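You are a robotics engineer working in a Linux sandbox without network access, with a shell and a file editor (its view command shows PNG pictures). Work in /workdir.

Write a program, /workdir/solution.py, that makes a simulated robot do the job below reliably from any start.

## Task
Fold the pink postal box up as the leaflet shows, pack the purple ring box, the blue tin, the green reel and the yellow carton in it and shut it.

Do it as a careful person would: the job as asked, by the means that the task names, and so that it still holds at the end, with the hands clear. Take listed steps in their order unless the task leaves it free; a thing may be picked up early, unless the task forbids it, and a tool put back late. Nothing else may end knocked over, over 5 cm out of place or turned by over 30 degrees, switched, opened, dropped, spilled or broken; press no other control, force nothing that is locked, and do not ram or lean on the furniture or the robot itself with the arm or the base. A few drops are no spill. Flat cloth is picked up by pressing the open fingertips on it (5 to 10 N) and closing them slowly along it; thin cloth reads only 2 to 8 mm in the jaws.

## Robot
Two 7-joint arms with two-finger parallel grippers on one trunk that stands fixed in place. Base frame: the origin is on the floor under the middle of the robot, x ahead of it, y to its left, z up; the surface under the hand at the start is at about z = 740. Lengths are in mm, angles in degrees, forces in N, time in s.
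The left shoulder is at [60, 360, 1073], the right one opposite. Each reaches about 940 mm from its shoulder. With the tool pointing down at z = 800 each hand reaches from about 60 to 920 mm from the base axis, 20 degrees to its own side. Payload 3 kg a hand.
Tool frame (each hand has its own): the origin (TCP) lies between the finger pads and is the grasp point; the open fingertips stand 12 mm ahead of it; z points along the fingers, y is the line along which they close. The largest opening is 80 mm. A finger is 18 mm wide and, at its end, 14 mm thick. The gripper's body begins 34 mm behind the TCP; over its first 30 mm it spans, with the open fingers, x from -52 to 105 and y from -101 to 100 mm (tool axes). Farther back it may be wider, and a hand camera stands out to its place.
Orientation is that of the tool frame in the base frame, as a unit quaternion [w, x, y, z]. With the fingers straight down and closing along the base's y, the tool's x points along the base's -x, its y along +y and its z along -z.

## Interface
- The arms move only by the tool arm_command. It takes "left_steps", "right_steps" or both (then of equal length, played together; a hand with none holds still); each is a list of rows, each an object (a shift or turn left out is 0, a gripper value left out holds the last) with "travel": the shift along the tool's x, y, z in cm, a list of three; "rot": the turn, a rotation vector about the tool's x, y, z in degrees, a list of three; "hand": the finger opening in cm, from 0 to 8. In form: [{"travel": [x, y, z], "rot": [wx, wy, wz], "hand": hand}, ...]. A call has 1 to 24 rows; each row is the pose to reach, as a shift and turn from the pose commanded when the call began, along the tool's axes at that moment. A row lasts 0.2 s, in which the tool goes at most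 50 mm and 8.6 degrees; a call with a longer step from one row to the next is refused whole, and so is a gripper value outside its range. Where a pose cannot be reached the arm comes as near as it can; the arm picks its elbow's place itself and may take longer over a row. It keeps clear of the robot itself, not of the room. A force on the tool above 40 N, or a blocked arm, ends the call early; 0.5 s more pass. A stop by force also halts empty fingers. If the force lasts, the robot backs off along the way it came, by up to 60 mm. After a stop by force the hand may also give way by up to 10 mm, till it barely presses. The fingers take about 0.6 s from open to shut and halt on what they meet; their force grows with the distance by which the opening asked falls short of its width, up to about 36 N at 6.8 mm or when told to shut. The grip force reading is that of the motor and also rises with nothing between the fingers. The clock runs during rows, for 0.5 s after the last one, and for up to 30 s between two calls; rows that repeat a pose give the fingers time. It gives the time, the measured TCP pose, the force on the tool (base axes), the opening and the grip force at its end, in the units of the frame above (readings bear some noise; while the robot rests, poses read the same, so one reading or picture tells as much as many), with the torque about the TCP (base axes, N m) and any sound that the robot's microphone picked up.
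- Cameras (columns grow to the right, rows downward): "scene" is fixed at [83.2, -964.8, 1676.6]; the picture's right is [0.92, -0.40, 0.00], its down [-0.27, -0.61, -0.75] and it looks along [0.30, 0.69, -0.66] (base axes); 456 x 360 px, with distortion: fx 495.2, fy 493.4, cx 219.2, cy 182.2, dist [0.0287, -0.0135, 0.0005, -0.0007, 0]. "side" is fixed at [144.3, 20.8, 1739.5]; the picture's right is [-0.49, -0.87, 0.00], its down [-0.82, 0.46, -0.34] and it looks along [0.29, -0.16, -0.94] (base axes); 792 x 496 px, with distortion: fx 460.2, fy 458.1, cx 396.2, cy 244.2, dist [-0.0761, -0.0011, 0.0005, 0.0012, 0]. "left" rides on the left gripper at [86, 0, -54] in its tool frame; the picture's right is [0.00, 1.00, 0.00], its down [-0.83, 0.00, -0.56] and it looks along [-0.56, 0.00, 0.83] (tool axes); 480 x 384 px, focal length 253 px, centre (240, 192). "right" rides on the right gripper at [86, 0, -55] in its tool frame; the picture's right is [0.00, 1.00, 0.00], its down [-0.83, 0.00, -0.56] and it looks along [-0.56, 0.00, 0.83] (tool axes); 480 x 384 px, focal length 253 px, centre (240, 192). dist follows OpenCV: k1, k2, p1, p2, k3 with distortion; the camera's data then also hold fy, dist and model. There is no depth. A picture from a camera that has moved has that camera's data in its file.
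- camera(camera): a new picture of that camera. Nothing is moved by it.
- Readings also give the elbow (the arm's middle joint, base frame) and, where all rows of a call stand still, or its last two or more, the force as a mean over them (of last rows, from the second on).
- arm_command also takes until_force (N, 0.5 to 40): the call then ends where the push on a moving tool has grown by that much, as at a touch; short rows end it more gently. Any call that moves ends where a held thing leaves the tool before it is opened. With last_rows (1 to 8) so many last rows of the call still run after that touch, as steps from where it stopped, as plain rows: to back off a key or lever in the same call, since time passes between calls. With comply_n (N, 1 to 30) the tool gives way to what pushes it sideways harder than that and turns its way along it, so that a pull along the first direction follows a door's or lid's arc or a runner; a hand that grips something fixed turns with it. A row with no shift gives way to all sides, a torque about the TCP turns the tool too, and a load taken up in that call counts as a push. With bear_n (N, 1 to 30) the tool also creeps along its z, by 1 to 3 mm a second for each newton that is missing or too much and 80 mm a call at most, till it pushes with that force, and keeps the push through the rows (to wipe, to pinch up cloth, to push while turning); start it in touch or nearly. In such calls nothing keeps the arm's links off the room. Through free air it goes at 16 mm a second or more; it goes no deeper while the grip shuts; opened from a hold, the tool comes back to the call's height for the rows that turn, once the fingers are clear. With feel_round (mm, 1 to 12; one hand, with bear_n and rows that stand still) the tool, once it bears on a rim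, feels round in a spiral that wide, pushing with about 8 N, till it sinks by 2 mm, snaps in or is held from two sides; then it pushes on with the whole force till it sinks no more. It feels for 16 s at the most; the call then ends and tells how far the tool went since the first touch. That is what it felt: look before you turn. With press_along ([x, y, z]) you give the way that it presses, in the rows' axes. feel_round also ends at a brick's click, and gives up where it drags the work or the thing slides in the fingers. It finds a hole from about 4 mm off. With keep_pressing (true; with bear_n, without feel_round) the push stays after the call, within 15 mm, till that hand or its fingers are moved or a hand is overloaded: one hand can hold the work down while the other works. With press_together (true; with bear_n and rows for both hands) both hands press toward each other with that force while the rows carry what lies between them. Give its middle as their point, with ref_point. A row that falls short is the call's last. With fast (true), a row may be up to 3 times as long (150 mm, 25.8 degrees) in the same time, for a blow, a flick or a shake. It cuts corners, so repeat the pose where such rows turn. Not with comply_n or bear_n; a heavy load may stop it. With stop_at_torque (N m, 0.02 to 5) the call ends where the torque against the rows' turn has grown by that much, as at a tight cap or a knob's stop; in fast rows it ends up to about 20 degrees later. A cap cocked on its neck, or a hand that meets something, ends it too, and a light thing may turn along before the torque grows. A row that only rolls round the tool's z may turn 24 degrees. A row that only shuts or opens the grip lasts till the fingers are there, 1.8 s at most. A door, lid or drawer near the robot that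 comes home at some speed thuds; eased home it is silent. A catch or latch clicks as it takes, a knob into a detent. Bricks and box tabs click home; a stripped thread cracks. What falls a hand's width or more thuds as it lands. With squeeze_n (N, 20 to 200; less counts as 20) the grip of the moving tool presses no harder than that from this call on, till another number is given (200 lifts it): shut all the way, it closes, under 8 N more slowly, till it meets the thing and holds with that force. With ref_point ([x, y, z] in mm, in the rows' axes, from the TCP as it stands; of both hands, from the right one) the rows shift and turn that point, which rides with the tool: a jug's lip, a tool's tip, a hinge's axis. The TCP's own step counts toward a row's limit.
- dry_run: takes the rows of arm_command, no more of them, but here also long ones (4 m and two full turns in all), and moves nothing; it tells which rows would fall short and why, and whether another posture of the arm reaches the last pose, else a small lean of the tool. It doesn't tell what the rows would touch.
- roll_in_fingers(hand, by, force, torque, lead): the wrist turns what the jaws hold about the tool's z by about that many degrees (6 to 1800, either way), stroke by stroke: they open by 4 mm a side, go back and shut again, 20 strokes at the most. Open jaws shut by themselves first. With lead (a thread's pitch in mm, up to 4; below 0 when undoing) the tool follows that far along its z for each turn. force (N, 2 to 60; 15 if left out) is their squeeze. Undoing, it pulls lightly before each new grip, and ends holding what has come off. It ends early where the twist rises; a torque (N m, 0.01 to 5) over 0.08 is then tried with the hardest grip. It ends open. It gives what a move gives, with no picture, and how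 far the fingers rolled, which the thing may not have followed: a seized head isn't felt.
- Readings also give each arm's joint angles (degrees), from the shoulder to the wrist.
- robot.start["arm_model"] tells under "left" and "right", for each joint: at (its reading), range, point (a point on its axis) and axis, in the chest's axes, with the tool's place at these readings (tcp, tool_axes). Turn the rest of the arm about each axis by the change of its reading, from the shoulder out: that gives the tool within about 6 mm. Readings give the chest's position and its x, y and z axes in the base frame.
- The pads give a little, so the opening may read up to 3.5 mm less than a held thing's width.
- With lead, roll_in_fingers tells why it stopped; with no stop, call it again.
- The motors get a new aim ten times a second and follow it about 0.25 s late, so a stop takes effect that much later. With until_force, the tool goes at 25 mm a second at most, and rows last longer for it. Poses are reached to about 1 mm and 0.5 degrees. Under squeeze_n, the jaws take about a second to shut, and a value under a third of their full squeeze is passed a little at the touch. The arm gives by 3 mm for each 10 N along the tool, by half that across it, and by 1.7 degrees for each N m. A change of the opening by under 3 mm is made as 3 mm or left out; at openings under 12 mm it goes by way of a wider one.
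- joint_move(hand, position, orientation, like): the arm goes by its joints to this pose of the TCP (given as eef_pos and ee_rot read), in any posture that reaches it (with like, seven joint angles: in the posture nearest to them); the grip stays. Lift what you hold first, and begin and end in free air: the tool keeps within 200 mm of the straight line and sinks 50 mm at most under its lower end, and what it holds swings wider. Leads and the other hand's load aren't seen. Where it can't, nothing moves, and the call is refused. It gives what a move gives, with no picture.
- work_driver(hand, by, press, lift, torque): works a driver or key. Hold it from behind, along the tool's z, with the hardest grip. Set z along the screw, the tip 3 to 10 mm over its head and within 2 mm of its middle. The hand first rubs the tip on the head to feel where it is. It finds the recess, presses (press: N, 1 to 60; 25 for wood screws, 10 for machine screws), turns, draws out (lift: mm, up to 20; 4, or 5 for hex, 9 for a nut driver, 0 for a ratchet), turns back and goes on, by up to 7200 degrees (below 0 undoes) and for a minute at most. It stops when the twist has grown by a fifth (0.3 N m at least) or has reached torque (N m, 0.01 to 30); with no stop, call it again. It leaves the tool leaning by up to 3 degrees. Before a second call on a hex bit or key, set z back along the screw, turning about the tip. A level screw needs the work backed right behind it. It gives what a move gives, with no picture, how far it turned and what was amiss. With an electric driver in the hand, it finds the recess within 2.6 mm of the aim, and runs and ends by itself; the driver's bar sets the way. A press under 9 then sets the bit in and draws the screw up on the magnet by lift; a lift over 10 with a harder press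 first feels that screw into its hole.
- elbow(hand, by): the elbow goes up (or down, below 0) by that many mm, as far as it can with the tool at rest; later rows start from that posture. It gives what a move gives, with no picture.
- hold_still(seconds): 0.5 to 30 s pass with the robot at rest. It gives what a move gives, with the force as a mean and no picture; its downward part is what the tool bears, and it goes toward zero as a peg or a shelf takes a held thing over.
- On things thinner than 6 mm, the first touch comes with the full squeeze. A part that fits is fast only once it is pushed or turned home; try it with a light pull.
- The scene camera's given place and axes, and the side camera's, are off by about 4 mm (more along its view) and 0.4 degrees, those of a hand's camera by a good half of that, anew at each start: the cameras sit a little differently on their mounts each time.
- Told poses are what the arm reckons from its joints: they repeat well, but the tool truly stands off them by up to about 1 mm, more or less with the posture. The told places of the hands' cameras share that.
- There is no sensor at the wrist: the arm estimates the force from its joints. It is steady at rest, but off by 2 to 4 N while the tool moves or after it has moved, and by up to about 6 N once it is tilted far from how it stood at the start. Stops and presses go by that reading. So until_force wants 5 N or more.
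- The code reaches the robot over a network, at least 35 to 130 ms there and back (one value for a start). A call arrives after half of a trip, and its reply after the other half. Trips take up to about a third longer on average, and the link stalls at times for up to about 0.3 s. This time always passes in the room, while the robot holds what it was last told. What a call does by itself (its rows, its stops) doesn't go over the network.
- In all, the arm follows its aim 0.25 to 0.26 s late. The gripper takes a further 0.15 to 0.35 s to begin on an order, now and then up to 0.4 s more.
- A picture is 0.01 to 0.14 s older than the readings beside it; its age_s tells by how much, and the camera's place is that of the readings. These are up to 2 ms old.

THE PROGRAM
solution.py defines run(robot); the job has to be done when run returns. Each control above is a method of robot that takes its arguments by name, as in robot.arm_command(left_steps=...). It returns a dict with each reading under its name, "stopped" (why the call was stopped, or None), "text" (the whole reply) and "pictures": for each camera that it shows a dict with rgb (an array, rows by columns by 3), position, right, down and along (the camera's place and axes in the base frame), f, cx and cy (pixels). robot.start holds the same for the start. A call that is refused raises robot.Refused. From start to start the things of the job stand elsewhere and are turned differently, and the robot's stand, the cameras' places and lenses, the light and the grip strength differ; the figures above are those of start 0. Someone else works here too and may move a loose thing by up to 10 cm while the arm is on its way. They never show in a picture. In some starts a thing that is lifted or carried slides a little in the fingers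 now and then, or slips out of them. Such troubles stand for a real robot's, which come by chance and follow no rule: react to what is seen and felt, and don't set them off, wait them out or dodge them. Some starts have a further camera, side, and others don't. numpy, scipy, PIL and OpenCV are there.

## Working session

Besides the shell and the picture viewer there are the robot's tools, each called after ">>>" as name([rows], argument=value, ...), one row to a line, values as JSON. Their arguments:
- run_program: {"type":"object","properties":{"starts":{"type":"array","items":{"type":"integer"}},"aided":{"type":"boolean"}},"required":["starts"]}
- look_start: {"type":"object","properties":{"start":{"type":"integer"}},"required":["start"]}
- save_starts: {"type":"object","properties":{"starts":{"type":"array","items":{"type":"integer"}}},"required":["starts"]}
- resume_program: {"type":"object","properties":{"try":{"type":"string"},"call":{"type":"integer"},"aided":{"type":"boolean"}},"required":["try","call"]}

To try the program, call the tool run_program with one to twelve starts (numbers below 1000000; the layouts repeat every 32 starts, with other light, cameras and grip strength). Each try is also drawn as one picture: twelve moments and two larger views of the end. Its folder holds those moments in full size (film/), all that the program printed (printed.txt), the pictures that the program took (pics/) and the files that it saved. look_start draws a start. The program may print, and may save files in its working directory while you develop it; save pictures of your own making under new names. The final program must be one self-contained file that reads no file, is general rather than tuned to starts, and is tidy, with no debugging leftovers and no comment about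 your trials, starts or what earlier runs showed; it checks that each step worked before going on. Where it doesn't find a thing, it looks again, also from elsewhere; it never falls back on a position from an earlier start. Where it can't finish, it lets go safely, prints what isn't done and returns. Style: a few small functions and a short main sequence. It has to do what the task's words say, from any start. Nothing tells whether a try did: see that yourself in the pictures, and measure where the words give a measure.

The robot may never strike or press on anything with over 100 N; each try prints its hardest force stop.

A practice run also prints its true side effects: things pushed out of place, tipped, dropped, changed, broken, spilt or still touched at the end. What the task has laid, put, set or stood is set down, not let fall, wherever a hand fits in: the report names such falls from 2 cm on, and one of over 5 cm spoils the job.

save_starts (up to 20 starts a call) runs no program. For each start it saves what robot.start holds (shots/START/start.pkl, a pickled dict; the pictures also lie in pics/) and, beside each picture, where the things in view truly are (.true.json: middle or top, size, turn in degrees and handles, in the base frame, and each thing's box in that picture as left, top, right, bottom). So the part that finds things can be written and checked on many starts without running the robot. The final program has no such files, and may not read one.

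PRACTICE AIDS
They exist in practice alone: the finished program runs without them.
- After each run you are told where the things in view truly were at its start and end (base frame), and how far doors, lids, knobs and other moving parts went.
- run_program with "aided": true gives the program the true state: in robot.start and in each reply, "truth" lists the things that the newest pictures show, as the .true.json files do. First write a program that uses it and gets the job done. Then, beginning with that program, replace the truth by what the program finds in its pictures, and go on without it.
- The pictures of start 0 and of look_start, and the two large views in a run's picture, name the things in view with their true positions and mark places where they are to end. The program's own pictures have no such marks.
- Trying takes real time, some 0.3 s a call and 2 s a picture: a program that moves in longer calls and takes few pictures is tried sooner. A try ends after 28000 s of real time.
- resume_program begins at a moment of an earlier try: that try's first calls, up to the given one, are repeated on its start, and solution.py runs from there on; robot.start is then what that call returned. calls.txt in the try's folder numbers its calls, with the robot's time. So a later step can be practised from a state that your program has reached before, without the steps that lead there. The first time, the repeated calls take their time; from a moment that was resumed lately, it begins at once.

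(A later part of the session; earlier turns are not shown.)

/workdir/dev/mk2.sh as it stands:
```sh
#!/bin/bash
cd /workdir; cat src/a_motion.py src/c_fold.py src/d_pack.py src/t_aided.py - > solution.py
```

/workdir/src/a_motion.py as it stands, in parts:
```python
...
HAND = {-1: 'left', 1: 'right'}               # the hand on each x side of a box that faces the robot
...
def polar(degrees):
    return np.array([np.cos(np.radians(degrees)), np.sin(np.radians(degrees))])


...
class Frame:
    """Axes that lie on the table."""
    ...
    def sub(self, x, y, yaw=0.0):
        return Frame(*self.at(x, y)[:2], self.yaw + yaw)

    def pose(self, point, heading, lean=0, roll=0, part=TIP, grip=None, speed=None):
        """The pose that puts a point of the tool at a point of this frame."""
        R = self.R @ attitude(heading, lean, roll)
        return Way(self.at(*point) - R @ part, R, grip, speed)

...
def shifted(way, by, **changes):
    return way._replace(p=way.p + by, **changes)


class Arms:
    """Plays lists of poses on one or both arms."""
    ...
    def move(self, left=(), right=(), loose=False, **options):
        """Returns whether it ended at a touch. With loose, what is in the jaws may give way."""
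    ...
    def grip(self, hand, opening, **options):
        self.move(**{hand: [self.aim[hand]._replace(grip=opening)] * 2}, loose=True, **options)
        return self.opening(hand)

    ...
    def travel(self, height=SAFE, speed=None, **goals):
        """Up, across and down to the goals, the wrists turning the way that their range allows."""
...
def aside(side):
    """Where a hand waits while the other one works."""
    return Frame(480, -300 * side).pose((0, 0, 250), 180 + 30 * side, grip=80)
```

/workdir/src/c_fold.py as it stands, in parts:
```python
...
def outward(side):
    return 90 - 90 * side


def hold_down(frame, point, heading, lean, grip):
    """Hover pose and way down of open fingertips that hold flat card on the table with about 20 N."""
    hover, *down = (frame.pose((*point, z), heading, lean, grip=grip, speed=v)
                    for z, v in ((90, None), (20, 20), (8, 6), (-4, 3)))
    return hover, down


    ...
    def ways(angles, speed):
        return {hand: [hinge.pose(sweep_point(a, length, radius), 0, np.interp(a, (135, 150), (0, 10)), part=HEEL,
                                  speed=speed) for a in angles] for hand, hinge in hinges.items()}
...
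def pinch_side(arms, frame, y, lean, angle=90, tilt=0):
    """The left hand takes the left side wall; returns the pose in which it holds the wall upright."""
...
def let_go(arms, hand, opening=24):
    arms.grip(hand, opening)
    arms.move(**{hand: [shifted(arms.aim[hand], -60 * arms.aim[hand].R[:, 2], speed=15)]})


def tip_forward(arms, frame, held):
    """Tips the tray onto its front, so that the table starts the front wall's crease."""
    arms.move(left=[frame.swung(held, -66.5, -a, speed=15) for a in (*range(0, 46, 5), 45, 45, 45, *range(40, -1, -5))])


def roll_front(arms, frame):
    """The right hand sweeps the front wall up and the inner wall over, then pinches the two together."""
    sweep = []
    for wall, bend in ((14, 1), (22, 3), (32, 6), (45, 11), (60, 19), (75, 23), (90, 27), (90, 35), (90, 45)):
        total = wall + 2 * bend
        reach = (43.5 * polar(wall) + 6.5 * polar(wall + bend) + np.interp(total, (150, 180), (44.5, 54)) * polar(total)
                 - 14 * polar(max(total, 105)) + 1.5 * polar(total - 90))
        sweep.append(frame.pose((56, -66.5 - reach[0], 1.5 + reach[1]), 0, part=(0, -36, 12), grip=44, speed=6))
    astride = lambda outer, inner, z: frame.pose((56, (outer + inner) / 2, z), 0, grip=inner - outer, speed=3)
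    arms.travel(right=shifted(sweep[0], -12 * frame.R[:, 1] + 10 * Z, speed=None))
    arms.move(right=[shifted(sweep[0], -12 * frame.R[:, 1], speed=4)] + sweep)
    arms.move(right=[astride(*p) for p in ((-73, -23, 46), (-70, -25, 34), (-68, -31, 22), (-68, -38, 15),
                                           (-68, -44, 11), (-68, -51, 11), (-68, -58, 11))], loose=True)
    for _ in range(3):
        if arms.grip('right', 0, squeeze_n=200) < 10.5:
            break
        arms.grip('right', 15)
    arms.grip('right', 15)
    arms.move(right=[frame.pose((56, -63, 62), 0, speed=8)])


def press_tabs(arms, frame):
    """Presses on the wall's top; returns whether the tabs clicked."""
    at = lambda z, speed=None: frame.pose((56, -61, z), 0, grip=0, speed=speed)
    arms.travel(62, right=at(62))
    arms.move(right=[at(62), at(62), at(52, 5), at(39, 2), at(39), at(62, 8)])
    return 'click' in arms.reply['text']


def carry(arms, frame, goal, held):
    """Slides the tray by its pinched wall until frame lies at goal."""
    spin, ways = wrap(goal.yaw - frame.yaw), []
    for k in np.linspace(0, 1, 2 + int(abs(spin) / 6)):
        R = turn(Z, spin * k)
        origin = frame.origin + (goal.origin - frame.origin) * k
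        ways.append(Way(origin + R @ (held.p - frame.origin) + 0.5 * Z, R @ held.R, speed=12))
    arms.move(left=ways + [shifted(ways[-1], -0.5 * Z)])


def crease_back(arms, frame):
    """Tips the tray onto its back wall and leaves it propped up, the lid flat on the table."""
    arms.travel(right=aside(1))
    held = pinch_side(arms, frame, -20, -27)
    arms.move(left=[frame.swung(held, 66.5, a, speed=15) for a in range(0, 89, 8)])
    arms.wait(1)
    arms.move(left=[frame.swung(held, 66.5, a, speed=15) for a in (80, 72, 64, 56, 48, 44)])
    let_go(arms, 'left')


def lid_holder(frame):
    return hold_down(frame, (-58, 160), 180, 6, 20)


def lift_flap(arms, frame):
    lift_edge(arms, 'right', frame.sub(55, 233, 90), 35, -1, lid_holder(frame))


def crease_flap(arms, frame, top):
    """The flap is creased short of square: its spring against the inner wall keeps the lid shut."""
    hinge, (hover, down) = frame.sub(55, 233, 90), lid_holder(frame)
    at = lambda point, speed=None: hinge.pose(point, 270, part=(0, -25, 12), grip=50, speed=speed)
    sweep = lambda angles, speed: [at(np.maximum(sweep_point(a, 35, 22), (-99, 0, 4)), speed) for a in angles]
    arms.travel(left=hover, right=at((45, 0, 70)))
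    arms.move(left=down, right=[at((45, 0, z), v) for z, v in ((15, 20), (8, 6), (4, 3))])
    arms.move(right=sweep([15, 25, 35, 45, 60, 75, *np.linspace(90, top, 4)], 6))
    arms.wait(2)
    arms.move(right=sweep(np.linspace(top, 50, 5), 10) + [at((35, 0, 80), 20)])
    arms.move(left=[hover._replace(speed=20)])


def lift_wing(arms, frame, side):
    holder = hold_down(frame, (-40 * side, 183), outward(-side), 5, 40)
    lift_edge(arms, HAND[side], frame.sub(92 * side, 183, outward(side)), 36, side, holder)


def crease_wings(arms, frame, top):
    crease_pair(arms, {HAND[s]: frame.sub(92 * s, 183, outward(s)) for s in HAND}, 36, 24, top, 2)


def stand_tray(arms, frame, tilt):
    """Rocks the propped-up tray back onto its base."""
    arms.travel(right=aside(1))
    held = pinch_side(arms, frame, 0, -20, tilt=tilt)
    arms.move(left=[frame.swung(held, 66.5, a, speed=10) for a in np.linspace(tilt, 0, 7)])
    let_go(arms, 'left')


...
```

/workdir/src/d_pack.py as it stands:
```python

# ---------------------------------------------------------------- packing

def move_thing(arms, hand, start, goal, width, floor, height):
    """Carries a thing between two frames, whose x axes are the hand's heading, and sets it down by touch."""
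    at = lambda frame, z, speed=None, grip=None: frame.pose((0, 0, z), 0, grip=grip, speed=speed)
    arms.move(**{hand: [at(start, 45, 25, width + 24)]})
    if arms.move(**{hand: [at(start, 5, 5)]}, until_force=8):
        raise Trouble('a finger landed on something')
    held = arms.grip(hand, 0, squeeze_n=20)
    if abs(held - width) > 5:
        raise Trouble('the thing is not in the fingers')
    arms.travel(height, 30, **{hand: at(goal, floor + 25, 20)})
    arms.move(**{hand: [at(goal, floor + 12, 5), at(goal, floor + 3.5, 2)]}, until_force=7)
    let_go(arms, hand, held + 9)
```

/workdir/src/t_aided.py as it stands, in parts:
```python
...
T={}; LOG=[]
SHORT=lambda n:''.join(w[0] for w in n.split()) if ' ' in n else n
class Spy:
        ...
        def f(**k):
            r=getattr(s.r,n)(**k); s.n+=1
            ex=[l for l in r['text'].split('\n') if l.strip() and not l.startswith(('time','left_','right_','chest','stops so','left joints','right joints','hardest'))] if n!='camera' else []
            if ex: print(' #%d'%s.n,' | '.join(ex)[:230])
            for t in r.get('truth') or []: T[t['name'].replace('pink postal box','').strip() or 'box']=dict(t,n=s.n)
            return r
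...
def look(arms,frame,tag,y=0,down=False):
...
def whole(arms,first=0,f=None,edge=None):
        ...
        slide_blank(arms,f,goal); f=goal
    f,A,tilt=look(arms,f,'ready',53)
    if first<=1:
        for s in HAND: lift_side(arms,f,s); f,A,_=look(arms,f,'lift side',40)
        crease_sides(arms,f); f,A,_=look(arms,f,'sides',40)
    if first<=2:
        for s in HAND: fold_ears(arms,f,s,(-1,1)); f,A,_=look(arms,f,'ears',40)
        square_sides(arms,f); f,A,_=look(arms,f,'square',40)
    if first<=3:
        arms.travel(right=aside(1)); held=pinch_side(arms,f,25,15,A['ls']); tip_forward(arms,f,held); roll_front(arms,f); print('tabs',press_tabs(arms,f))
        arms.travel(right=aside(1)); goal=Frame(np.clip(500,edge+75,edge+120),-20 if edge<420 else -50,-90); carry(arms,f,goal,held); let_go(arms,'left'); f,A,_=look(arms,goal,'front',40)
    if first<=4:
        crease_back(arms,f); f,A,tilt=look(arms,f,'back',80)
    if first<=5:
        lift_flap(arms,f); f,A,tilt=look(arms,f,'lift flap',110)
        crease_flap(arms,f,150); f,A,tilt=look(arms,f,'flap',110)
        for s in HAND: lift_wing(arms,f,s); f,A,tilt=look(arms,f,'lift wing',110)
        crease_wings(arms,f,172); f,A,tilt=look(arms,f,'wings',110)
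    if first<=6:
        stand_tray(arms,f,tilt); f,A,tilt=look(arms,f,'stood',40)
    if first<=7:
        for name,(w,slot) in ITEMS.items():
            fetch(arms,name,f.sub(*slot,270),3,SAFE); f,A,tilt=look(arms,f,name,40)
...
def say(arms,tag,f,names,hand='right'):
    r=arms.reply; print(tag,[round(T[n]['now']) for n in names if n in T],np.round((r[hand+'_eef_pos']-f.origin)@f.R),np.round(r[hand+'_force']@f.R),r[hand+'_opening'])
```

```bash
cd /workdir; cat >> src/t_aided.py <<'E'
def fr(arms,tag,f,hand='right'):
    a=[T[n]['now'] if n in T else np.nan for n in('front wall','wall top','inner wall','left front ear','right front ear')]
    d=np.cumsum(a[:3]); y=-66.5-(np.cos(np.radians(d))*(43.5,6.5,44.5)).sum(); z=1.5+(np.sin(np.radians(d))*(43.5,6.5,44.5)).sum(); r=arms.reply
    print(tag,np.round(a).astype(int) if not np.isnan(a).any() else a,'tab %.1f %.1f'%(y,z),np.round(((r[hand+'_eef_pos']-f.origin)@f.R)[1:]-(0,12),1),np.round((r[hand+'_force']@f.R)[1:]),r[hand+'_opening'],r[hand+'_gripper_force'])
E
dev/mk2.sh <<'E'
def run(robot):
    arms=Arms(Spy(robot)); frame=f=Frame(572.4,-23.4,-86.8)
    sweep = []
    for wall, bend in ((14, 1), (22, 3), (32, 6), (45, 11), (60, 19), (75, 23), (90, 27), (90, 35), (90, 45)):
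        total = wall + 2 * bend
        reach = (43.5 * polar(wall) + 6.5 * polar(wall + bend) + np.interp(total, (150, 180), (44.5, 54)) * polar(total)
                 - 14 * polar(max(total, 105)) + 1.5 * polar(total - 90))
        sweep.append(frame.pose((56, -66.5 - reach[0], 1.5 + reach[1]), 0, part=(0, -36, 12), grip=44, speed=6))
    astride = lambda outer, inner, z: frame.pose((56, (outer + inner) / 2, z), 0, grip=inner - outer, speed=3)
    arms.travel(right=shifted(sweep[0], -12 * frame.R[:, 1] + 10 * Z, speed=None))
    arms.move(right=[shifted(sweep[0], -12 * frame.R[:, 1], speed=4)] + sweep); fr(arms,'sw',f)
    for p in ((-73, -23, 46), (-70, -25, 34), (-68, -31, 22), (-68, -38, 15),(-68, -44, 11), (-68, -51, 11), (-68, -58, 11)):
        arms.move(right=[astride(*p)]*2, loose=True); fr(arms,p,f)
    for w in (0,15,0,15):
        arms.grip('right', w, squeeze_n=200); fr(arms,w,f)
    print([ (k,T[k].get('pivot')) for k in ('front wall','back wall','left side','right side') if k in T])
    arms.move(right=[frame.pose((56, -63, 62), 0, speed=8)]); fr(arms,'up',f)
E
```

```text
(no output)
```

>>> resume_program(try="046_start22", call=119, aided=true)

```text
start 22: the program ran to its end; ended at 297 s after 16 calls; force stops 0; side effects: postal left side is still touched; picture: runs/049_start22/film.png
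truly, at the start (base frame, mm): pink postal box middle [580.0, -26.0, 741.0], turned -88.0 degrees; purple ring box middle [626.0, 265.0, 755.0], turned -69.0 degrees; pink postal box inside top [581.0, -26.0, 743.0], turned -88.0 degrees; blue tin middle [763.0, 136.0, 751.0], turned -147.0 degrees; green reel middle [684.0, -227.0, 750.0], turned -128.0 degrees; yellow carton middle [505.0, -239.0, 751.0], turned 91.0 degrees; pink postal box right front ear middle [494.0, -147.0, 741.0], turned to -0.0 degrees (shut 90.0, open 0.0); pink postal box right side middle [584.0, -144.0, 741.0], turned to 0.0 degrees (shut 90.0, open 0.0); pink postal box left back ear middle [662.0, 96.0, 741.0], turned to 0.0 degrees (shut 90.0, open 0.0); pink postal box left side middle [575.0, 92.0, 741.0], turned to 0.0 degrees (shut 90.0, open 0.0); pink postal box left lid wing middle [749.0, 89.0, 741.0], turned to 0.0 degrees (shut 90.0, open 0.0); pink postal box right back ear middle [672.0, -140.0, 741.0], turned to 0.0 degrees (shut 90.0, open 0.0); pink postal box left front ear middle [485.0, 88.0, 741.0], turned to -0.0 degrees (shut 90.0, open 0.0); pink postal box front wall middle [491.0, -29.0, 741.0], turned to -0.0 degrees (shut 90.0, open 0.0); pink postal box wall top middle [467.0, -30.0, 741.0], turned to -0.0 degrees (shut 90.0, open 0.0); pink postal box inner wall middle [442.0, -31.0, 741.0], turned to 0.0 degrees (shut 90.0, open 0.0)
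truly, at the end (base frame, mm): pink postal box middle [573.0, -24.0, 742.0], turned -86.0 degrees; purple ring box middle [671.0, 309.0, 755.0], turned -90.0 degrees; pink postal box inside top [574.0, -24.0, 743.0], turned -86.0 degrees; green reel middle [669.0, -350.0, 750.0], turned -128.0 degrees; yellow carton middle [470.0, -351.0, 751.0], turned 90.0 degrees; pink postal box left side middle [567.0, 73.0, 763.0], turned to 89.7 degrees (shut 90.0, open 0.0); pink postal box left back ear middle [632.0, 53.0, 763.0], turned to 89.2 degrees (shut 90.0, open 0.0); pink postal box right front ear middle [513.0, -100.0, 767.0], turned to 87.0 degrees (shut 90.0, open 0.0); pink postal box inner wall middle [502.0, -28.0, 788.0], turned to 61.1 degrees (shut 90.0, open 0.0); pink postal box wall top middle [481.0, -30.0, 779.0], turned to 52.0 degrees (shut 90.0, open 0.0); pink postal box front wall middle [493.0, -29.0, 759.0], turned to 51.7 degrees (shut 90.0, open 0.0); pink postal box right side middle [579.0, -123.0, 763.0], turned to 81.8 degrees (shut 90.0, open 0.0); pink postal box left front ear middle [505.0, 42.0, 764.0], turned to 88.4 degrees (shut 90.0, open 0.0); pink postal box back wall middle [661.0, -18.0, 742.0], turned to 0.2 degrees (shut 90.0, open 0.0); pink postal box right back ear middle [641.0, -95.0, 766.0], turned to 89.7 degrees (shut 90.0, open 0.0); pink postal box left lid wing middle [739.0, 95.0, 742.0], turned to 1.2 degrees (shut 90.0, open 0.0)
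truly, parts that move: pink postal box right front ear turns from 90 (shut) to 0 (open) degrees: -0 at the start, -0 to 101.8 on the way, 87 at the end; pink postal box right side turns from 90 (shut) to 0 (open) degrees: 0 at the start, 0 to 90 on the way, 81.8 at the end; pink postal box left back ear turns from 90 (shut) to 0 (open) degrees: 0 at the start, 0 to 89.2 on the way, 89.2 at the end; pink postal box left side turns from 90 (shut) to 0 (open) degrees: 0 at the start, 0 to 90 on the way, 89.7 at the end; pink postal box left lid wing turns from 90 (shut) to 0 (open) degrees: 0 at the start, 0 to 1.2 on the way, 1.2 at the end; pink postal box right back ear turns from 90 (shut) to 0 (open) degrees: 0 at the start, 0 to 89.9 on the way, 89.7 at the end; pink postal box left front ear turns from 90 (shut) to 0 (open) degrees: -0 at the start, -0 to 113.1 on the way, 88.4 at the end; pink postal box front wall turns from 90 (shut) to 0 (open) degrees: -0 at the start, -0 to 91.6 on the way, 51.7 at the end
sw [ 92  56  26 113 100] tab -15.5 53.2 [-58.8  51.9] [-8.  4.] 43.2 0.0
(-73, -23, 46) [ 92  62  29 110 102] tab -15.1 46.5 [-47.5  48.1] [-7.  7.] 49.6 0.1
(-70, -25, 34) [91 63 50 94 95] tab -19.4 30.0 [-46.5  34.9] [-2.  3.] 44.7 0.1
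(-68, -31, 22) [91 78 52 90 94] tab -26.1 17.1 [-47.8  23.1] [-1.  2.] 36.9 0.7
 #7 stopped in row 4 (right hand): the held thing left the tool; the commanded pose is now the measured one
(-68, -38, 15) [89 92 53 90 91] tab -34.6 8.6 [-52.4  16.2] [-2.  2.] 30.1 2.8
(-68, -44, 11) [89 96 59 90 90] tab -41.6 4.2 [-55.4  13.1] [0. 2.] 24.3 2.8
(-68, -51, 11) [89 93 66 90 90] tab -44.3 3.6 [-58.8  12.2] [0. 2.] 21.8 17.1
(-68, -58, 11) [88 88 74 90 90] tab -46.2 3.5 [-61.2  12.2] [ 4. -1.] 20.2 15.4
0 [ 90  71 109  90  90] tab -60.5 2.6 [-63.3  12.4] [-3.  5.] 9.2 41.1
15 [ 90  70 108  90  90] tab -58.9 2.8 [-63.7  12.4] [-2. -1.] 15.1 0.1
0 [ 90  70 110  90  90] tab -60.5 2.7 [-63.6  12.5] [-1. -0.] 9.2 42.5
15 [ 89  71 100  90  90] tab -53.1 3.5 [-63.2  12.6] [ 1. -0.] 15.5 1.0
[('front wall', [504.0, -27.0, 742.0]), ('back wall', [637.0, -21.0, 742.0]), ('left side', [566.0, 73.0, 742.0]), ('right side', [575.0, -120.0, 742.0])]
up [52 52 61 88 87] tab -49.0 53.6 [-63.1  61.7] [-1. -2.] 14.6 0.1
```

```bash
cd /workdir; tail -18 runs/049_start22/calls.txt | cut -c1-150; cat runs/049_start22/printed.txt | head -3
```

```text
118 260.4 s arm_command
119 263.8 s arm_command
120 266.4 s arm_command
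121 271.9 s arm_command
122 275.3 s arm_command
123 277.0 s arm_command
124 278.8 s arm_command
125 280.6 s arm_command
126 282.7 s arm_command
127 283.6 s arm_command
128 284.8 s arm_command
129 286.6 s arm_command
130 288.3 s arm_command
131 289.9 s arm_command
132 291.9 s arm_command
133 293.4 s arm_command
134 294.8 s arm_command
135 296.9 s arm_command
sw [ 92  56  26 113 100] tab -15.5 53.2 [-58.8  51.9] [-8.  4.] 43.2 0.0
(-73, -23, 46) [ 92  62  29 110 102] tab -15.1 46.5 [-47.5  48.1] [-7.  7.] 49.6 0.1
(-70, -25, 34) [91 63 50 94 95] tab -19.4 30.0 [-46.5  34.9] [-2.  3.] 44.7 0.1
```

```bash
cd /workdir; dev/mk2.sh <<'E'
def run(robot):
    arms=Arms(Spy(robot)); frame=f=Frame(573.4,-23.8,-86.3)
    at=lambda z,w=None,v=3,y=-63.25:f.pose((56,y,z),0,grip=w,speed=v)
    for k in range(3):
        arms.move(right=[at(5),at(5)],loose=True); fr(arms,'push',f)
        arms.move(right=[at(5,12)]*2,loose=True); fr(arms,'open',f)
        arms.move(right=[at(13)],loose=True); fr(arms,'up',f)
        if k<2: arms.grip('right',0); fr(arms,'pinch',f)
    arms.move(right=[at(62,15,8)]); fr(arms,'up',f)
    print(press_tabs(arms,f)); fr(arms,'pressed',f)
E
```

```text
(no output)
```

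>>> resume_program(try="049_start22", call=131, aided=true)

```text
start 22: the program ran to its end; ended at 315 s after 14 calls; force stops 0; side effects: postal left side is still touched; picture: runs/050_start22/film.png
truly, at the start (base frame, mm): pink postal box middle [580.0, -26.0, 741.0], turned -88.0 degrees; purple ring box middle [626.0, 265.0, 755.0], turned -69.0 degrees; pink postal box inside top [581.0, -26.0, 743.0], turned -88.0 degrees; blue tin middle [763.0, 136.0, 751.0], turned -147.0 degrees; green reel middle [684.0, -227.0, 750.0], turned -128.0 degrees; yellow carton middle [505.0, -239.0, 751.0], turned 91.0 degrees; pink postal box right front ear middle [494.0, -147.0, 741.0], turned to -0.0 degrees (shut 90.0, open 0.0); pink postal box right side middle [584.0, -144.0, 741.0], turned to 0.0 degrees (shut 90.0, open 0.0); pink postal box left back ear middle [662.0, 96.0, 741.0], turned to 0.0 degrees (shut 90.0, open 0.0); pink postal box left side middle [575.0, 92.0, 741.0], turned to 0.0 degrees (shut 90.0, open 0.0); pink postal box left lid wing middle [749.0, 89.0, 741.0], turned to 0.0 degrees (shut 90.0, open 0.0); pink postal box right back ear middle [672.0, -140.0, 741.0], turned to 0.0 degrees (shut 90.0, open 0.0); pink postal box left front ear middle [485.0, 88.0, 741.0], turned to -0.0 degrees (shut 90.0, open 0.0); pink postal box front wall middle [491.0, -29.0, 741.0], turned to -0.0 degrees (shut 90.0, open 0.0); pink postal box wall top middle [467.0, -30.0, 741.0], turned to -0.0 degrees (shut 90.0, open 0.0); pink postal box inner wall middle [442.0, -31.0, 741.0], turned to 0.0 degrees (shut 90.0, open 0.0)
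truly, at the end (base frame, mm): pink postal box middle [572.0, -24.0, 742.0], turned -87.0 degrees; purple ring box middle [671.0, 309.0, 755.0], turned -90.0 degrees; pink postal box inside top [574.0, -24.0, 743.0], turned -87.0 degrees; green reel middle [669.0, -350.0, 750.0], turned -128.0 degrees; yellow carton middle [470.0, -351.0, 751.0], turned 90.0 degrees; pink postal box left side middle [567.0, 73.0, 763.0], turned to 89.9 degrees (shut 90.0, open 0.0); pink postal box left back ear middle [632.0, 52.0, 763.0], turned to 89.2 degrees (shut 90.0, open 0.0); pink postal box right front ear middle [513.0, -101.0, 767.0], turned to 87.9 degrees (shut 90.0, open 0.0); pink postal box inner wall middle [501.0, -28.0, 788.0], turned to 64.1 degrees (shut 90.0, open 0.0); pink postal box wall top middle [480.0, -29.0, 779.0], turned to 48.6 degrees (shut 90.0, open 0.0); pink postal box front wall middle [492.0, -28.0, 759.0], turned to 51.5 degrees (shut 90.0, open 0.0); pink postal box right side middle [578.0, -123.0, 763.0], turned to 80.9 degrees (shut 90.0, open 0.0); pink postal box left front ear middle [504.0, 42.0, 763.0], turned to 87.6 degrees (shut 90.0, open 0.0); pink postal box back wall middle [661.0, -18.0, 742.0], turned to 0.0 degrees (shut 90.0, open 0.0); pink postal box right back ear middle [640.0, -96.0, 767.0], turned to 89.6 degrees (shut 90.0, open 0.0); pink postal box left lid wing middle [740.0, 95.0, 742.0], turned to 1.2 degrees (shut 90.0, open 0.0)
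truly, parts that move: pink postal box right front ear turns from 90 (shut) to 0 (open) degrees: -0 at the start, -0 to 101.8 on the way, 87.9 at the end; pink postal box right side turns from 90 (shut) to 0 (open) degrees: 0 at the start, 0 to 90 on the way, 80.9 at the end; pink postal box left back ear turns from 90 (shut) to 0 (open) degrees: 0 at the start, 0 to 89.2 on the way, 89.2 at the end; pink postal box left side turns from 90 (shut) to 0 (open) degrees: 0 at the start, 0 to 89.9 on the way, 89.9 at the end; pink postal box left lid wing turns from 90 (shut) to 0 (open) degrees: 0 at the start, 0 to 1.2 on the way, 1.2 at the end; pink postal box right back ear turns from 90 (shut) to 0 (open) degrees: 0 at the start, 0 to 89.9 on the way, 89.6 at the end; pink postal box left front ear turns from 90 (shut) to 0 (open) degrees: -0 at the start, -0 to 113.1 on the way, 87.6 at the end; pink postal box front wall turns from 90 (shut) to 0 (open) degrees: -0 at the start, -0 to 91.6 on the way, 51.5 at the end
push [ 90  71 109  90  90] tab -60.5 2.6 [-64.   12.4] [-10.  23.] 9.2 42.6
open [ 90  70 108  90  90] tab -58.9 2.8 [-64.7  12.6] [-1.  0.] 12.2 0.0
up [ 90  70 108  90  90] tab -58.8 2.8 [-62.9  11.1] [-2. -2.] 12.2 0.0
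pinch [ 90  70 110  90  90] tab -60.5 2.7 [-63.2  11.1] [-3. -3.] 9.2 41.9
push [ 90  70 110  90  90] tab -60.5 2.7 [-63.  11.] [-8. 15.] 9.2 42.3
open [ 90  70 108  90  90] tab -58.8 2.8 [-62.9  11. ] [-2. -2.] 12.2 0.4
up [ 90  70 108  90  90] tab -58.8 2.8 [-63.   10.7] [-0. -2.] 12.2 0.0
pinch [ 90  70 110  90  90] tab -60.5 2.7 [-63.3  10.7] [-1. -3.] 9.2 42.1
push [ 90  70 110  90  90] tab -60.5 2.7 [-63.1  10.6] [-7. 14.] 9.2 42.2
open [ 89  70 104  90  90] tab -55.8 3.0 [-63.   10.9] [-2.  0.] 12.8 7.5
up [ 89  70 104  90  90] tab -56.0 3.0 [-62.8  10.8] [-2. -1.] 12.8 7.5
up [52 51 63 88 87] tab -48.5 52.5 [-63.3  60.1] [-1. -2.] 14.3 0.1
False
pressed [52 49 64 88 88] tab -49.6 54.0 [-60.6  60.4] [-1. -2.] 0.0 30.6
```

```bash
cd /workdir; dev/mk2.sh <<'E'
def run(robot):
    arms=Arms(Spy(robot)); frame=f=Frame(573.4,-23.8,-86.3)
    at=lambda z,v=None:f.pose((-72,-62,z),180,12,grip=0,speed=v)
    let_go(arms,'left'); fr(arms,'free',f)
    arms.move(left=[at(80),at(80),at(80),at(54,8)]); fr(arms,'over',f,'left')
    for z in (48,45,42,40):
        arms.move(left=[at(z,2)]); fr(arms,z,f,'left')
    arms.grip('right',14); fr(arms,'open',f,'left')
    arms.move(left=[at(70,8)],right=[f.pose((56,-63,70),0,speed=8)]); fr(arms,'up',f)
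E
```

```text
(no output)
```

>>> resume_program(try="049_start22", call=131, aided=true)

```text
start 22: the program ran to its end; ended at 306 s after 9 calls; force stops 0; side effects: none; picture: runs/051_start22/film.png
truly, at the start (base frame, mm): pink postal box middle [580.0, -26.0, 741.0], turned -88.0 degrees; purple ring box middle [626.0, 265.0, 755.0], turned -69.0 degrees; pink postal box inside top [581.0, -26.0, 743.0], turned -88.0 degrees; blue tin middle [763.0, 136.0, 751.0], turned -147.0 degrees; green reel middle [684.0, -227.0, 750.0], turned -128.0 degrees; yellow carton middle [505.0, -239.0, 751.0], turned 91.0 degrees; pink postal box right front ear middle [494.0, -147.0, 741.0], turned to -0.0 degrees (shut 90.0, open 0.0); pink postal box right side middle [584.0, -144.0, 741.0], turned to 0.0 degrees (shut 90.0, open 0.0); pink postal box left back ear middle [662.0, 96.0, 741.0], turned to 0.0 degrees (shut 90.0, open 0.0); pink postal box left side middle [575.0, 92.0, 741.0], turned to 0.0 degrees (shut 90.0, open 0.0); pink postal box left lid wing middle [749.0, 89.0, 741.0], turned to 0.0 degrees (shut 90.0, open 0.0); pink postal box right back ear middle [672.0, -140.0, 741.0], turned to 0.0 degrees (shut 90.0, open 0.0); pink postal box left front ear middle [485.0, 88.0, 741.0], turned to -0.0 degrees (shut 90.0, open 0.0); pink postal box front wall middle [491.0, -29.0, 741.0], turned to -0.0 degrees (shut 90.0, open 0.0); pink postal box wall top middle [467.0, -30.0, 741.0], turned to -0.0 degrees (shut 90.0, open 0.0); pink postal box inner wall middle [442.0, -31.0, 741.0], turned to 0.0 degrees (shut 90.0, open 0.0)
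truly, at the end (base frame, mm): pink postal box middle [572.0, -24.0, 742.0], turned -87.0 degrees; purple ring box middle [671.0, 309.0, 755.0], turned -90.0 degrees; pink postal box inside top [574.0, -24.0, 743.0], turned -87.0 degrees; blue tin middle [570.0, 380.0, 751.0], turned -147.0 degrees; green reel middle [669.0, -350.0, 750.0], turned -128.0 degrees; yellow carton middle [470.0, -351.0, 751.0], turned 90.0 degrees; pink postal box left front ear middle [505.0, 42.0, 763.0], turned to 89.5 degrees (shut 90.0, open 0.0); pink postal box right front ear middle [513.0, -97.0, 763.0], turned to 89.5 degrees (shut 90.0, open 0.0); pink postal box wall top middle [509.0, -28.0, 785.0], turned to 84.4 degrees (shut 90.0, open 0.0); pink postal box inner wall middle [513.0, -27.0, 764.0], turned to 94.6 degrees (shut 90.0, open 0.0); pink postal box front wall middle [506.0, -28.0, 763.0], turned to 89.3 degrees (shut 90.0, open 0.0); pink postal box left side middle [567.0, 72.0, 763.0], turned to 88.9 degrees (shut 90.0, open 0.0); pink postal box right side middle [577.0, -121.0, 763.0], turned to 88.9 degrees (shut 90.0, open 0.0); pink postal box right back ear middle [639.0, -93.0, 763.0], turned to 89.7 degrees (shut 90.0, open 0.0); pink postal box left back ear middle [632.0, 52.0, 763.0], turned to 89.2 degrees (shut 90.0, open 0.0); pink postal box back wall middle [660.0, -20.0, 742.0], turned to -0.0 degrees (shut 90.0, open 0.0)
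truly, parts that move: pink postal box right front ear turns from 90 (shut) to 0 (open) degrees: -0 at the start, -0 to 90 on the way, 89.5 at the end; pink postal box right side turns from 90 (shut) to 0 (open) degrees: 0 at the start, 0 to 88.9 on the way, 88.9 at the end; pink postal box left back ear turns from 90 (shut) to 0 (open) degrees: 0 at the start, 0 to 89.2 on the way, 89.2 at the end; pink postal box left side turns from 90 (shut) to 0 (open) degrees: 0 at the start, 0 to 89.8 on the way, 88.9 at the end; pink postal box left lid wing turns from 90 (shut) to 0 (open) degrees: 0 at the start, 0 to 0.1 on the way, 0.1 at the end; pink postal box right back ear turns from 90 (shut) to 0 (open) degrees: 0 at the start, 0 to 89.7 on the way, 89.7 at the end; pink postal box left front ear turns from 90 (shut) to 0 (open) degrees: -0 at the start, -0 to 90 on the way, 89.5 at the end; pink postal box front wall turns from 90 (shut) to 0 (open) degrees: -0 at the start, -0 to 90.6 on the way, 89.3 at the end
free [ 90  71 109  90  90] tab -60.4 2.6 [-64.8  12.4] [-2.  5.] 9.2 41.9
over [ 90  71 109  90  90] tab -60.4 2.6 [-62.   53.7] [-1.  2.] 0.0 32.5
48 [ 90  71 109  90  90] tab -60.4 2.6 [-61.8  49.8] [-2.  6.] 0.0 32.9
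45 [ 90  71 109  90  90] tab -60.5 2.6 [-61.4  49.5] [-3. 12.] 0.0 32.8
42 [ 90  72 108  90  90] tab -60.5 2.5 [-61.3  49.3] [-4. 18.] 0.0 32.6
40 [ 90  73 107  90  90] tab -60.4 2.4 [-61.4  49.1] [-7. 25.] 0.0 32.4
 #8 heard: click, click
open [91 84 95 90 90] tab -59.3 1.1 [-60.6  48.1] [-3. 21.] 0.0 33.2
up [89 84 95 90 90] tab -59.3 1.2 [-62.6  67.7] [-2. -2.] 14.3 0.0
```

```bash
cd /workdir; python3 - <<'E'
import re
s=open('src/c_fold.py').read()
a=s.index("    for _ in range(3):\n        if arms.grip('right', 0")
b=s.index("def carry(")
s=s[:a]+'''    for _ in range(3):
        if arms.grip('right', 0, squeeze_n=200) < 10.5:
            return
        arms.grip('right', 15)


def seat_tabs(arms, frame):
    """The left hand leans on the wall's top while the right one lets go; returns whether the tabs clicked."""
    at = lambda z, speed=None: frame.pose((-72, -62, z), 180, 12, grip=0, speed=speed)
    arms.move(left=[at(80)] * 3 + [at(54, 8), at(40, 2)])
    heard = arms.reply['text']
    arms.grip('right', 14)
    heard += arms.reply['text']
    arms.move(left=[at(70, 8)], right=[frame.pose((56, -63, 70), 0, speed=8)])
    return 'click' in heard


'''+s[b:]
s=s.replace('''    arms.move(left=ways + [shifted(ways[-1], -0.5 * Z)])
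''','''    arms.move(left=ways + [shifted(ways[-1], -0.5 * Z)])
    return shifted(ways[-1], -0.5 * Z, speed=None)
''')
s=s.replace('''def crease_back(arms, frame):
    """Tips the tray onto its back wall and leaves it propped up, the lid flat on the table."""
    arms.travel(right=aside(1))
    held = pinch_side(arms, frame, -20, -27)
''','''def crease_back(arms, start, frame):
    """Brings the tray to frame, tips it onto its back wall and leaves it propped up, the lid flat on the table."""
    arms.travel(right=aside(1))
    held = carry(arms, start, frame, pinch_side(arms, start, -20, -27))
''')
open('src/c_fold.py','w').write(s)
s=open('src/t_aided.py').read()
a=s.index("    if first<=3:"); b=s.index("    if first<=5:")
s=s[:a]+'''    if first<=3:
        arms.travel(right=aside(1)); held=pinch_side(arms,f,25,15,A['ls']); tip_forward(arms,f,held); roll_front(arms,f); let_go(arms,'left'); print('tabs',seat_tabs(arms,f))
        f,A,_=look(arms,f,'front',40)
    if first<=4:
        goal=Frame(np.clip(500,edge+75,edge+120),-20 if edge<420 else -50,-90)
        crease_back(arms,f,goal); f,A,tilt=look(arms,goal,'back',80)
'''+s[b:]
open('src/t_aided.py','w').write(s)
E
dev/mk2.sh <<'E'
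def run(robot):
    arms=Arms(Spy(robot)); f=Frame(573.4,-23.8,-86.3); edge=400
    f,A,_=look(arms,f,'front',40)
    goal=Frame(np.clip(500,edge+75,edge+120),-20 if edge<420 else -50,-90)
    crease_back(arms,f,goal); f,A,tilt=look(arms,goal,'back',80)
    print([(SHORT(k),T[k].get('pivot'),T[k]['centre']) for k in ('box','back wall','lid','lid flap','left side','left lid wing') if k in T])
    hinge=f.sub(55,233,90); hand='right'; length=35; camera=-1; N=['lid','lid flap','back wall']
    at = lambda x, z, roll=0, speed=None: hinge.pose((x, 0, z), 90 * camera, 0, -camera * (3 + roll),(0, -14 * camera, 12), 0, speed)
    hover, down = lid_holder(f)
    arms.travel(**{hand: at(length + 6.5, 90), 'left': hover})
    arms.move(**{hand: [at(length + 6.5, z, speed=v) for z, v in ((20, 20), (5, 8), (-1, 3))], 'left': down}); say(arms,'down',f,N); say(arms,'down',f,N,'left')
    arms.move(right=[at(length - 6, -1, speed=3)]); say(arms,'in',f,N)
    for a in range(5,46,10):
        arms.move(right=[at((length - 6) * polar(a)[0], (length - 3) * polar(a)[1], np.clip(a - 12, 0, 15), 2)]); say(arms,a,f,N)
E
```

```text
(no output)
```

>>> resume_program(try="051_start22", call=140, aided=true)

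```text
start 22: the program ran to its end; ended at 350 s after 24 calls; force stops 0; side effects: postal lid is still touched; picture: runs/052_start22/film.png
truly, at the start (base frame, mm): pink postal box middle [580.0, -26.0, 741.0], turned -88.0 degrees; purple ring box middle [626.0, 265.0, 755.0], turned -69.0 degrees; pink postal box inside top [581.0, -26.0, 743.0], turned -88.0 degrees; blue tin middle [763.0, 136.0, 751.0], turned -147.0 degrees; green reel middle [684.0, -227.0, 750.0], turned -128.0 degrees; yellow carton middle [505.0, -239.0, 751.0], turned 91.0 degrees; pink postal box right front ear middle [494.0, -147.0, 741.0], turned to -0.0 degrees (shut 90.0, open 0.0); pink postal box right side middle [584.0, -144.0, 741.0], turned to 0.0 degrees (shut 90.0, open 0.0); pink postal box left back ear middle [662.0, 96.0, 741.0], turned to 0.0 degrees (shut 90.0, open 0.0); pink postal box left side middle [575.0, 92.0, 741.0], turned to 0.0 degrees (shut 90.0, open 0.0); pink postal box left lid wing middle [749.0, 89.0, 741.0], turned to 0.0 degrees (shut 90.0, open 0.0); pink postal box right back ear middle [672.0, -140.0, 741.0], turned to 0.0 degrees (shut 90.0, open 0.0); pink postal box left front ear middle [485.0, 88.0, 741.0], turned to -0.0 degrees (shut 90.0, open 0.0); pink postal box front wall middle [491.0, -29.0, 741.0], turned to -0.0 degrees (shut 90.0, open 0.0); pink postal box wall top middle [467.0, -30.0, 741.0], turned to -0.0 degrees (shut 90.0, open 0.0); pink postal box inner wall middle [442.0, -31.0, 741.0], turned to 0.0 degrees (shut 90.0, open 0.0)
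truly, at the end (base frame, mm): pink postal box middle [515.0, -16.0, 782.0], turned -91.0 degrees; purple ring box middle [671.0, 309.0, 755.0], turned -90.0 degrees; pink postal box inside top [518.0, -16.0, 782.0], turned -91.0 degrees; blue tin middle [570.0, 380.0, 751.0], turned -147.0 degrees; green reel middle [669.0, -350.0, 750.0], turned -128.0 degrees; yellow carton middle [470.0, -351.0, 751.0], turned 90.0 degrees; pink postal box left lid wing middle [678.0, 89.0, 742.0], turned to 0.6 degrees (shut 90.0, open 0.0); pink postal box lid middle [673.0, -19.0, 741.0], turned to 0.0 degrees (shut 90.0, open 0.0); pink postal box lid flap middle [751.0, -21.0, 742.0], turned to 2.2 degrees (shut 90.0, open 0.0); pink postal box left back ear middle [580.0, 55.0, 760.0], turned to 89.3 degrees (shut 90.0, open 0.0); pink postal box back wall middle [590.0, -17.0, 741.0], turned to 37.5 degrees (shut 90.0, open 0.0); pink postal box right lid wing middle [673.0, -127.0, 742.0], turned to 0.2 degrees (shut 90.0, open 0.0); pink postal box left side middle [531.0, 80.0, 799.0], turned to 90.7 degrees (shut 90.0, open 0.0); pink postal box right back ear middle [578.0, -90.0, 761.0], turned to 89.1 degrees (shut 90.0, open 0.0); pink postal box inner wall middle [482.0, -15.0, 836.0], turned to 94.6 degrees (shut 90.0, open 0.0); pink postal box wall top middle [491.0, -15.0, 855.0], turned to 84.4 degrees (shut 90.0, open 0.0)
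truly, parts that move: pink postal box right front ear turns from 90 (shut) to 0 (open) degrees: -0 at the start, -0 to 90 on the way, 89.5 at the end; pink postal box right side turns from 90 (shut) to 0 (open) degrees: 0 at the start, 0 to 88.9 on the way, 88.9 at the end; pink postal box left back ear turns from 90 (shut) to 0 (open) degrees: 0 at the start, 0 to 89.3 on the way, 89.3 at the end; pink postal box left side turns from 90 (shut) to 0 (open) degrees: 0 at the start, 0 to 90.7 on the way, 90.7 at the end; pink postal box left lid wing turns from 90 (shut) to 0 (open) degrees: 0 at the start, 0 to 0.6 on the way, 0.6 at the end; pink postal box right back ear turns from 90 (shut) to 0 (open) degrees: 0 at the start, 0 to 89.7 on the way, 89.1 at the end; pink postal box left front ear turns from 90 (shut) to 0 (open) degrees: -0 at the start, -0 to 90 on the way, 89.5 at the end; pink postal box front wall turns from 90 (shut) to 0 (open) degrees: -0 at the start, -0 to 90.6 on the way, 89.3 at the end
#3 front t307 [572.2 -24.4] -87.0 0 fw89 iw95 lbe89 lfe90 ls89 rbe90 rfe90 rs89 wt84
#16 back t334 [504.5 -20.4] -89.1 38 bw38 ls91
[('box', None, [519.0, -20.0, 782.0]), ('bw', [571.0, -19.0, 741.0], [593.0, -19.0, 742.0]), ('lid', [614.0, -19.0, 742.0], [676.0, -18.0, 742.0]), ('ls', [517.0, 76.0, 782.0], [530.0, 76.0, 799.0]), ('llw', [675.0, 74.0, 742.0], [677.0, 90.0, 742.0])]
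down [0, 0, 38] [ 55. 288.  13.] [-1.  0.  1.] 0.0
down [0, 0, 38] [-59. 160.  16.] [-0. -6. 15.] 19.7
in [0, 0, 38] [ 57. 277.  13.] [ 1.  7. -2.] 0.0
5 [0, 4, 38] [ 57. 277.  15.] [ 3.  4. -4.] 0.0
15 [0, 11, 38] [ 57. 275.  21.] [ 2.  6. -4.] 0.0
25 [0, 18, 38] [ 58. 270.  27.] [ 4.  6. -3.] 0.0
35 [0, 2, 38] [ 54. 266.  35.] [ 0. -1. -1.] 0.0
45 [0, 2, 38] [ 54. 263.  38.] [-0. -0. -2.] 0.0
```

```bash
cd /workdir; python3 - <<'E'
s=open('src/c_fold.py').read()
s=s.replace("((90, None), (20, 20), (8, 6), (-4, 3)))","((90, None), (20, 20), (8, 6), (-6, 3)))")
s=s.replace('''def lid_holder(frame):
    return hold_down(frame, (-58, 160), 180, 6, 20)


def lift_flap(arms, frame):
    lift_edge(arms, 'right', frame.sub(55, 233, 90), 35, -1, lid_holder(frame))
''','''def lift_flap(arms, frame):
    lift_edge(arms, 'right', frame.sub(52, 233, 90), 35, -1, hold_down(frame, (-58, 172), 180, 12, 80))
''')
s=s.replace("frame.sub(55, 233, 90), lid_holder(frame)","frame.sub(55, 233, 90), hold_down(frame, (-58, 160), 180, 6, 20)")
s=s.replace("holder = hold_down(frame, (-40 * side, 183), outward(-side), 5, 40)","holder = hold_down(frame, (-40 * side, 178), outward(-side), 5, 50)")
open('src/c_fold.py','w').write(s)
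E
cat >> src/t_aided.py <<'E'
def lift_edge(arms, hand, hinge, length, camera, holder):
    other = 'left' if hand == 'right' else 'right'; N=['lid flap','left lid wing','right lid wing']
    at = lambda x, z, roll=0, speed=None: hinge.pose((x, 0, z), 90 * camera, 0, -camera * (3 + roll),(0, -14 * camera, 12), 0, speed)
    hover, down = holder
    arms.travel(**{hand: at(length + 6.5, 90), other: hover})
    arms.move(**{hand: [at(length + 6.5, z, speed=v) for z, v in ((20, 20), (5, 8), (-1, 3))], other: down}); say(arms,'hold',hinge,N,other)
    arc = [at((length - 6) * polar(a)[0], (length - 3) * polar(a)[1], np.clip(a - 12, 0, 15), 2) for a in range(5, 46, 5)]
    arms.move(**{hand: [at(length - 6, -1, speed=3)]}); say(arms,'in',hinge,N,hand)
    for k in (0,3,6): arms.move(**{hand: arc[k:k+3]}); say(arms,k,hinge,N,hand)
    arms.move(**{hand:[at(length + 10, 28, 15, 8), at(length + 10, 80)]})
    arms.move(**{other: [hover._replace(speed=20)]})
E
grep -n "" runs/052_start22/calls.txt | sed -n '150,158p' | cut -c1-80
dev/mk2.sh <<'E'
def run(robot):
    arms=Arms(Spy(robot)); f=Frame(504,-20,-89); edge=400
    f,A,tilt=look(arms,f,'back',110)
    lift_flap(arms,f); f,A,tilt=look(arms,f,'lift flap',110)
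    crease_flap(arms,f,150); f,A,tilt=look(arms,f,'flap',110)
    for s in HAND: lift_wing(arms,f,s); f,A,tilt=look(arms,f,'lift wing',110)
    crease_wings(arms,f,172); f,A,tilt=look(arms,f,'wings',110)
    stand_tray(arms,f,tilt); f,A,tilt=look(arms,f,'stood',40)
E
```

```text
150:150 325.5 s hold_still
151:151 327.6 s arm_command
152:152 329.1 s arm_command
153:153 330.5 s arm_command
154:154 334.8 s arm_command
155:155 334.9 s camera
156:156 335.0 s camera
157:157 338.7 s arm_command
158:158 341.4 s arm_command
```

>>> resume_program(try="052_start22", call=156, aided=true)

```text
start 22: the program ran to its end; ended at 465 s after 65 calls; force stops 0; side effects: none; picture: runs/053_start22/film.png
truly, at the start (base frame, mm): pink postal box middle [580.0, -26.0, 741.0], turned -88.0 degrees; purple ring box middle [626.0, 265.0, 755.0], turned -69.0 degrees; pink postal box inside top [581.0, -26.0, 743.0], turned -88.0 degrees; blue tin middle [763.0, 136.0, 751.0], turned -147.0 degrees; green reel middle [684.0, -227.0, 750.0], turned -128.0 degrees; yellow carton middle [505.0, -239.0, 751.0], turned 91.0 degrees; pink postal box right front ear middle [494.0, -147.0, 741.0], turned to -0.0 degrees (shut 90.0, open 0.0); pink postal box right side middle [584.0, -144.0, 741.0], turned to 0.0 degrees (shut 90.0, open 0.0); pink postal box left back ear middle [662.0, 96.0, 741.0], turned to 0.0 degrees (shut 90.0, open 0.0); pink postal box left side middle [575.0, 92.0, 741.0], turned to 0.0 degrees (shut 90.0, open 0.0); pink postal box left lid wing middle [749.0, 89.0, 741.0], turned to 0.0 degrees (shut 90.0, open 0.0); pink postal box right back ear middle [672.0, -140.0, 741.0], turned to 0.0 degrees (shut 90.0, open 0.0);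 pink postal box left front ear middle [485.0, 88.0, 741.0], turned to -0.0 degrees (shut 90.0, open 0.0); pink postal box front wall middle [491.0, -29.0, 741.0], turned to -0.0 degrees (shut 90.0, open 0.0); pink postal box wall top middle [467.0, -30.0, 741.0], turned to -0.0 degrees (shut 90.0, open 0.0); pink postal box inner wall middle [442.0, -31.0, 741.0], turned to 0.0 degrees (shut 90.0, open 0.0)
truly, at the end (base frame, mm): pink postal box middle [479.0, -34.0, 741.0], turned -106.0 degrees; purple ring box middle [671.0, 309.0, 755.0], turned -90.0 degrees; pink postal box inside top [480.0, -34.0, 743.0], turned -106.0 degrees; blue tin middle [570.0, 380.0, 751.0], turned -147.0 degrees; green reel middle [669.0, -350.0, 750.0], turned -128.0 degrees; yellow carton middle [470.0, -351.0, 751.0], turned 90.0 degrees; pink postal box left side middle [505.0, 59.0, 763.0], turned to 90.4 degrees (shut 90.0, open 0.0); pink postal box wall top middle [417.0, -17.0, 785.0], turned to 84.4 degrees (shut 90.0, open 0.0); pink postal box inner wall middle [421.0, -18.0, 764.0], turned to 94.6 degrees (shut 90.0, open 0.0); pink postal box left back ear middle [559.0, 18.0, 763.0], turned to 89.1 degrees (shut 90.0, open 0.0); pink postal box front wall middle [414.0, -16.0, 763.0], turned to 89.3 degrees (shut 90.0, open 0.0); pink postal box left lid wing middle [662.0, 27.0, 793.0], turned to 0.4 degrees (shut 90.0, open 0.0); pink postal box back wall middle [561.0, -57.0, 752.0], turned to 29.2 degrees (shut 90.0, open 0.0); pink postal box right lid wing middle [605.0, -181.0, 793.0], turned to 0.2 degrees (shut 90.0, open 0.0); pink postal box lid middle [631.0, -76.0, 792.0], turned to -0.7 degrees (shut 90.0, open 0.0); pink postal box right side middle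 [453.0, -127.0, 763.0], turned to 88.9 degrees (shut 90.0, open 0.0)
truly, parts that move: pink postal box right front ear turns from 90 (shut) to 0 (open) degrees: -0 at the start, -0 to 89.5 on the way, 89.5 at the end; pink postal box right side turns from 90 (shut) to 0 (open) degrees: 0 at the start, 0 to 88.9 on the way, 88.9 at the end; pink postal box left back ear turns from 90 (shut) to 0 (open) degrees: 0 at the start, 0 to 89.2 on the way, 89.1 at the end; pink postal box left side turns from 90 (shut) to 0 (open) degrees: 0 at the start, 0 to 91.2 on the way, 90.4 at the end; pink postal box left lid wing turns from 90 (shut) to 0 (open) degrees: 0 at the start, 0 to 0.7 on the way, 0.4 at the end; pink postal box right back ear turns from 90 (shut) to 0 (open) degrees: 0 at the start, 0 to 89.7 on the way, 89.1 at the end; pink postal box left front ear turns from 90 (shut) to 0 (open) degrees: -0 at the start, -0 to 89.6 on the way, 89.6 at the end; pink postal box front wall turns from 90 (shut) to 0 (open) degrees: -0 at the start, -0 to 89.3 on the way, 89.3 at the end
#3 back t336 [505.1 -19.5] -89.4 32 bw32 fw89 iw95 lbe89 lfe90 ls91 rbe89 rs89 wt84
hold [0, 1, 0] [-61. 113.  16.] [-11.   4.  22.] 79.9
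in [2, 1, 0] [45. -2. 14.] [ 7.  0. -3.] 0.0
0 [14, 1, 0] [43. -3. 22.] [ 9. -1. -6.] 0.0
3 [26, 1, 0] [37. -3. 32.] [ 9. -3. -4.] 0.0
6 [40, 1, 0] [32. -3. 39.] [ 6. -3. -2.] 0.0
#14 lift flap t356 [503.5 -17.5] -90.4 32 lf15
 #15 left hand out of reach, approached as far as the arm can: row 8 (row 8: the arm would meet the other arm; short by 12.0 mm and 0.0 degrees)
#23 flap t378 [503.5 -17.8] -90.2 32 
hold [15, 1, 0] [-134.    4.   84.] [ 1.  2. -1.] 49.6
in [15, 1, 0] [43. -1. 13.] [1. 1. 2.] 0.0
0 [15, 1, 0] [42. -0. 22.] [-1.  1.  0.] 0.0
3 [15, 1, 0] [35.  0. 32.] [-1.  0.  0.] 0.0
6 [15, 1, 0] [32. -1. 37.] [ 2.  1. -4.] 0.0
#34 lift wing t401 [495.7 -23.1] -93.6 0 bw30
hold [15, 1, 0] [-133.   -4.   16.] [ -2. -10.  21.] 50.3
in [15, 1, 0] [44.  0. 88.] [-1. -0. -1.] 0.0
0 [15, 1, 0] [ 43.   0. 100.] [-1. -1. -2.] 0.0
3 [15, 1, 0] [ 36.  -0. 110.] [-0. -3. -1.] 0.0
6 [15, 1, 0] [ 32.   1. 116.] [-1. -1. -2.] 0.0
#45 lift wing t425 [496.1 -23.1] -93.5 30 
#55 wings t444 [478.1 -32.9] -105.9 0 
#65 stood t464 [479. -34.] -105.6 0
```

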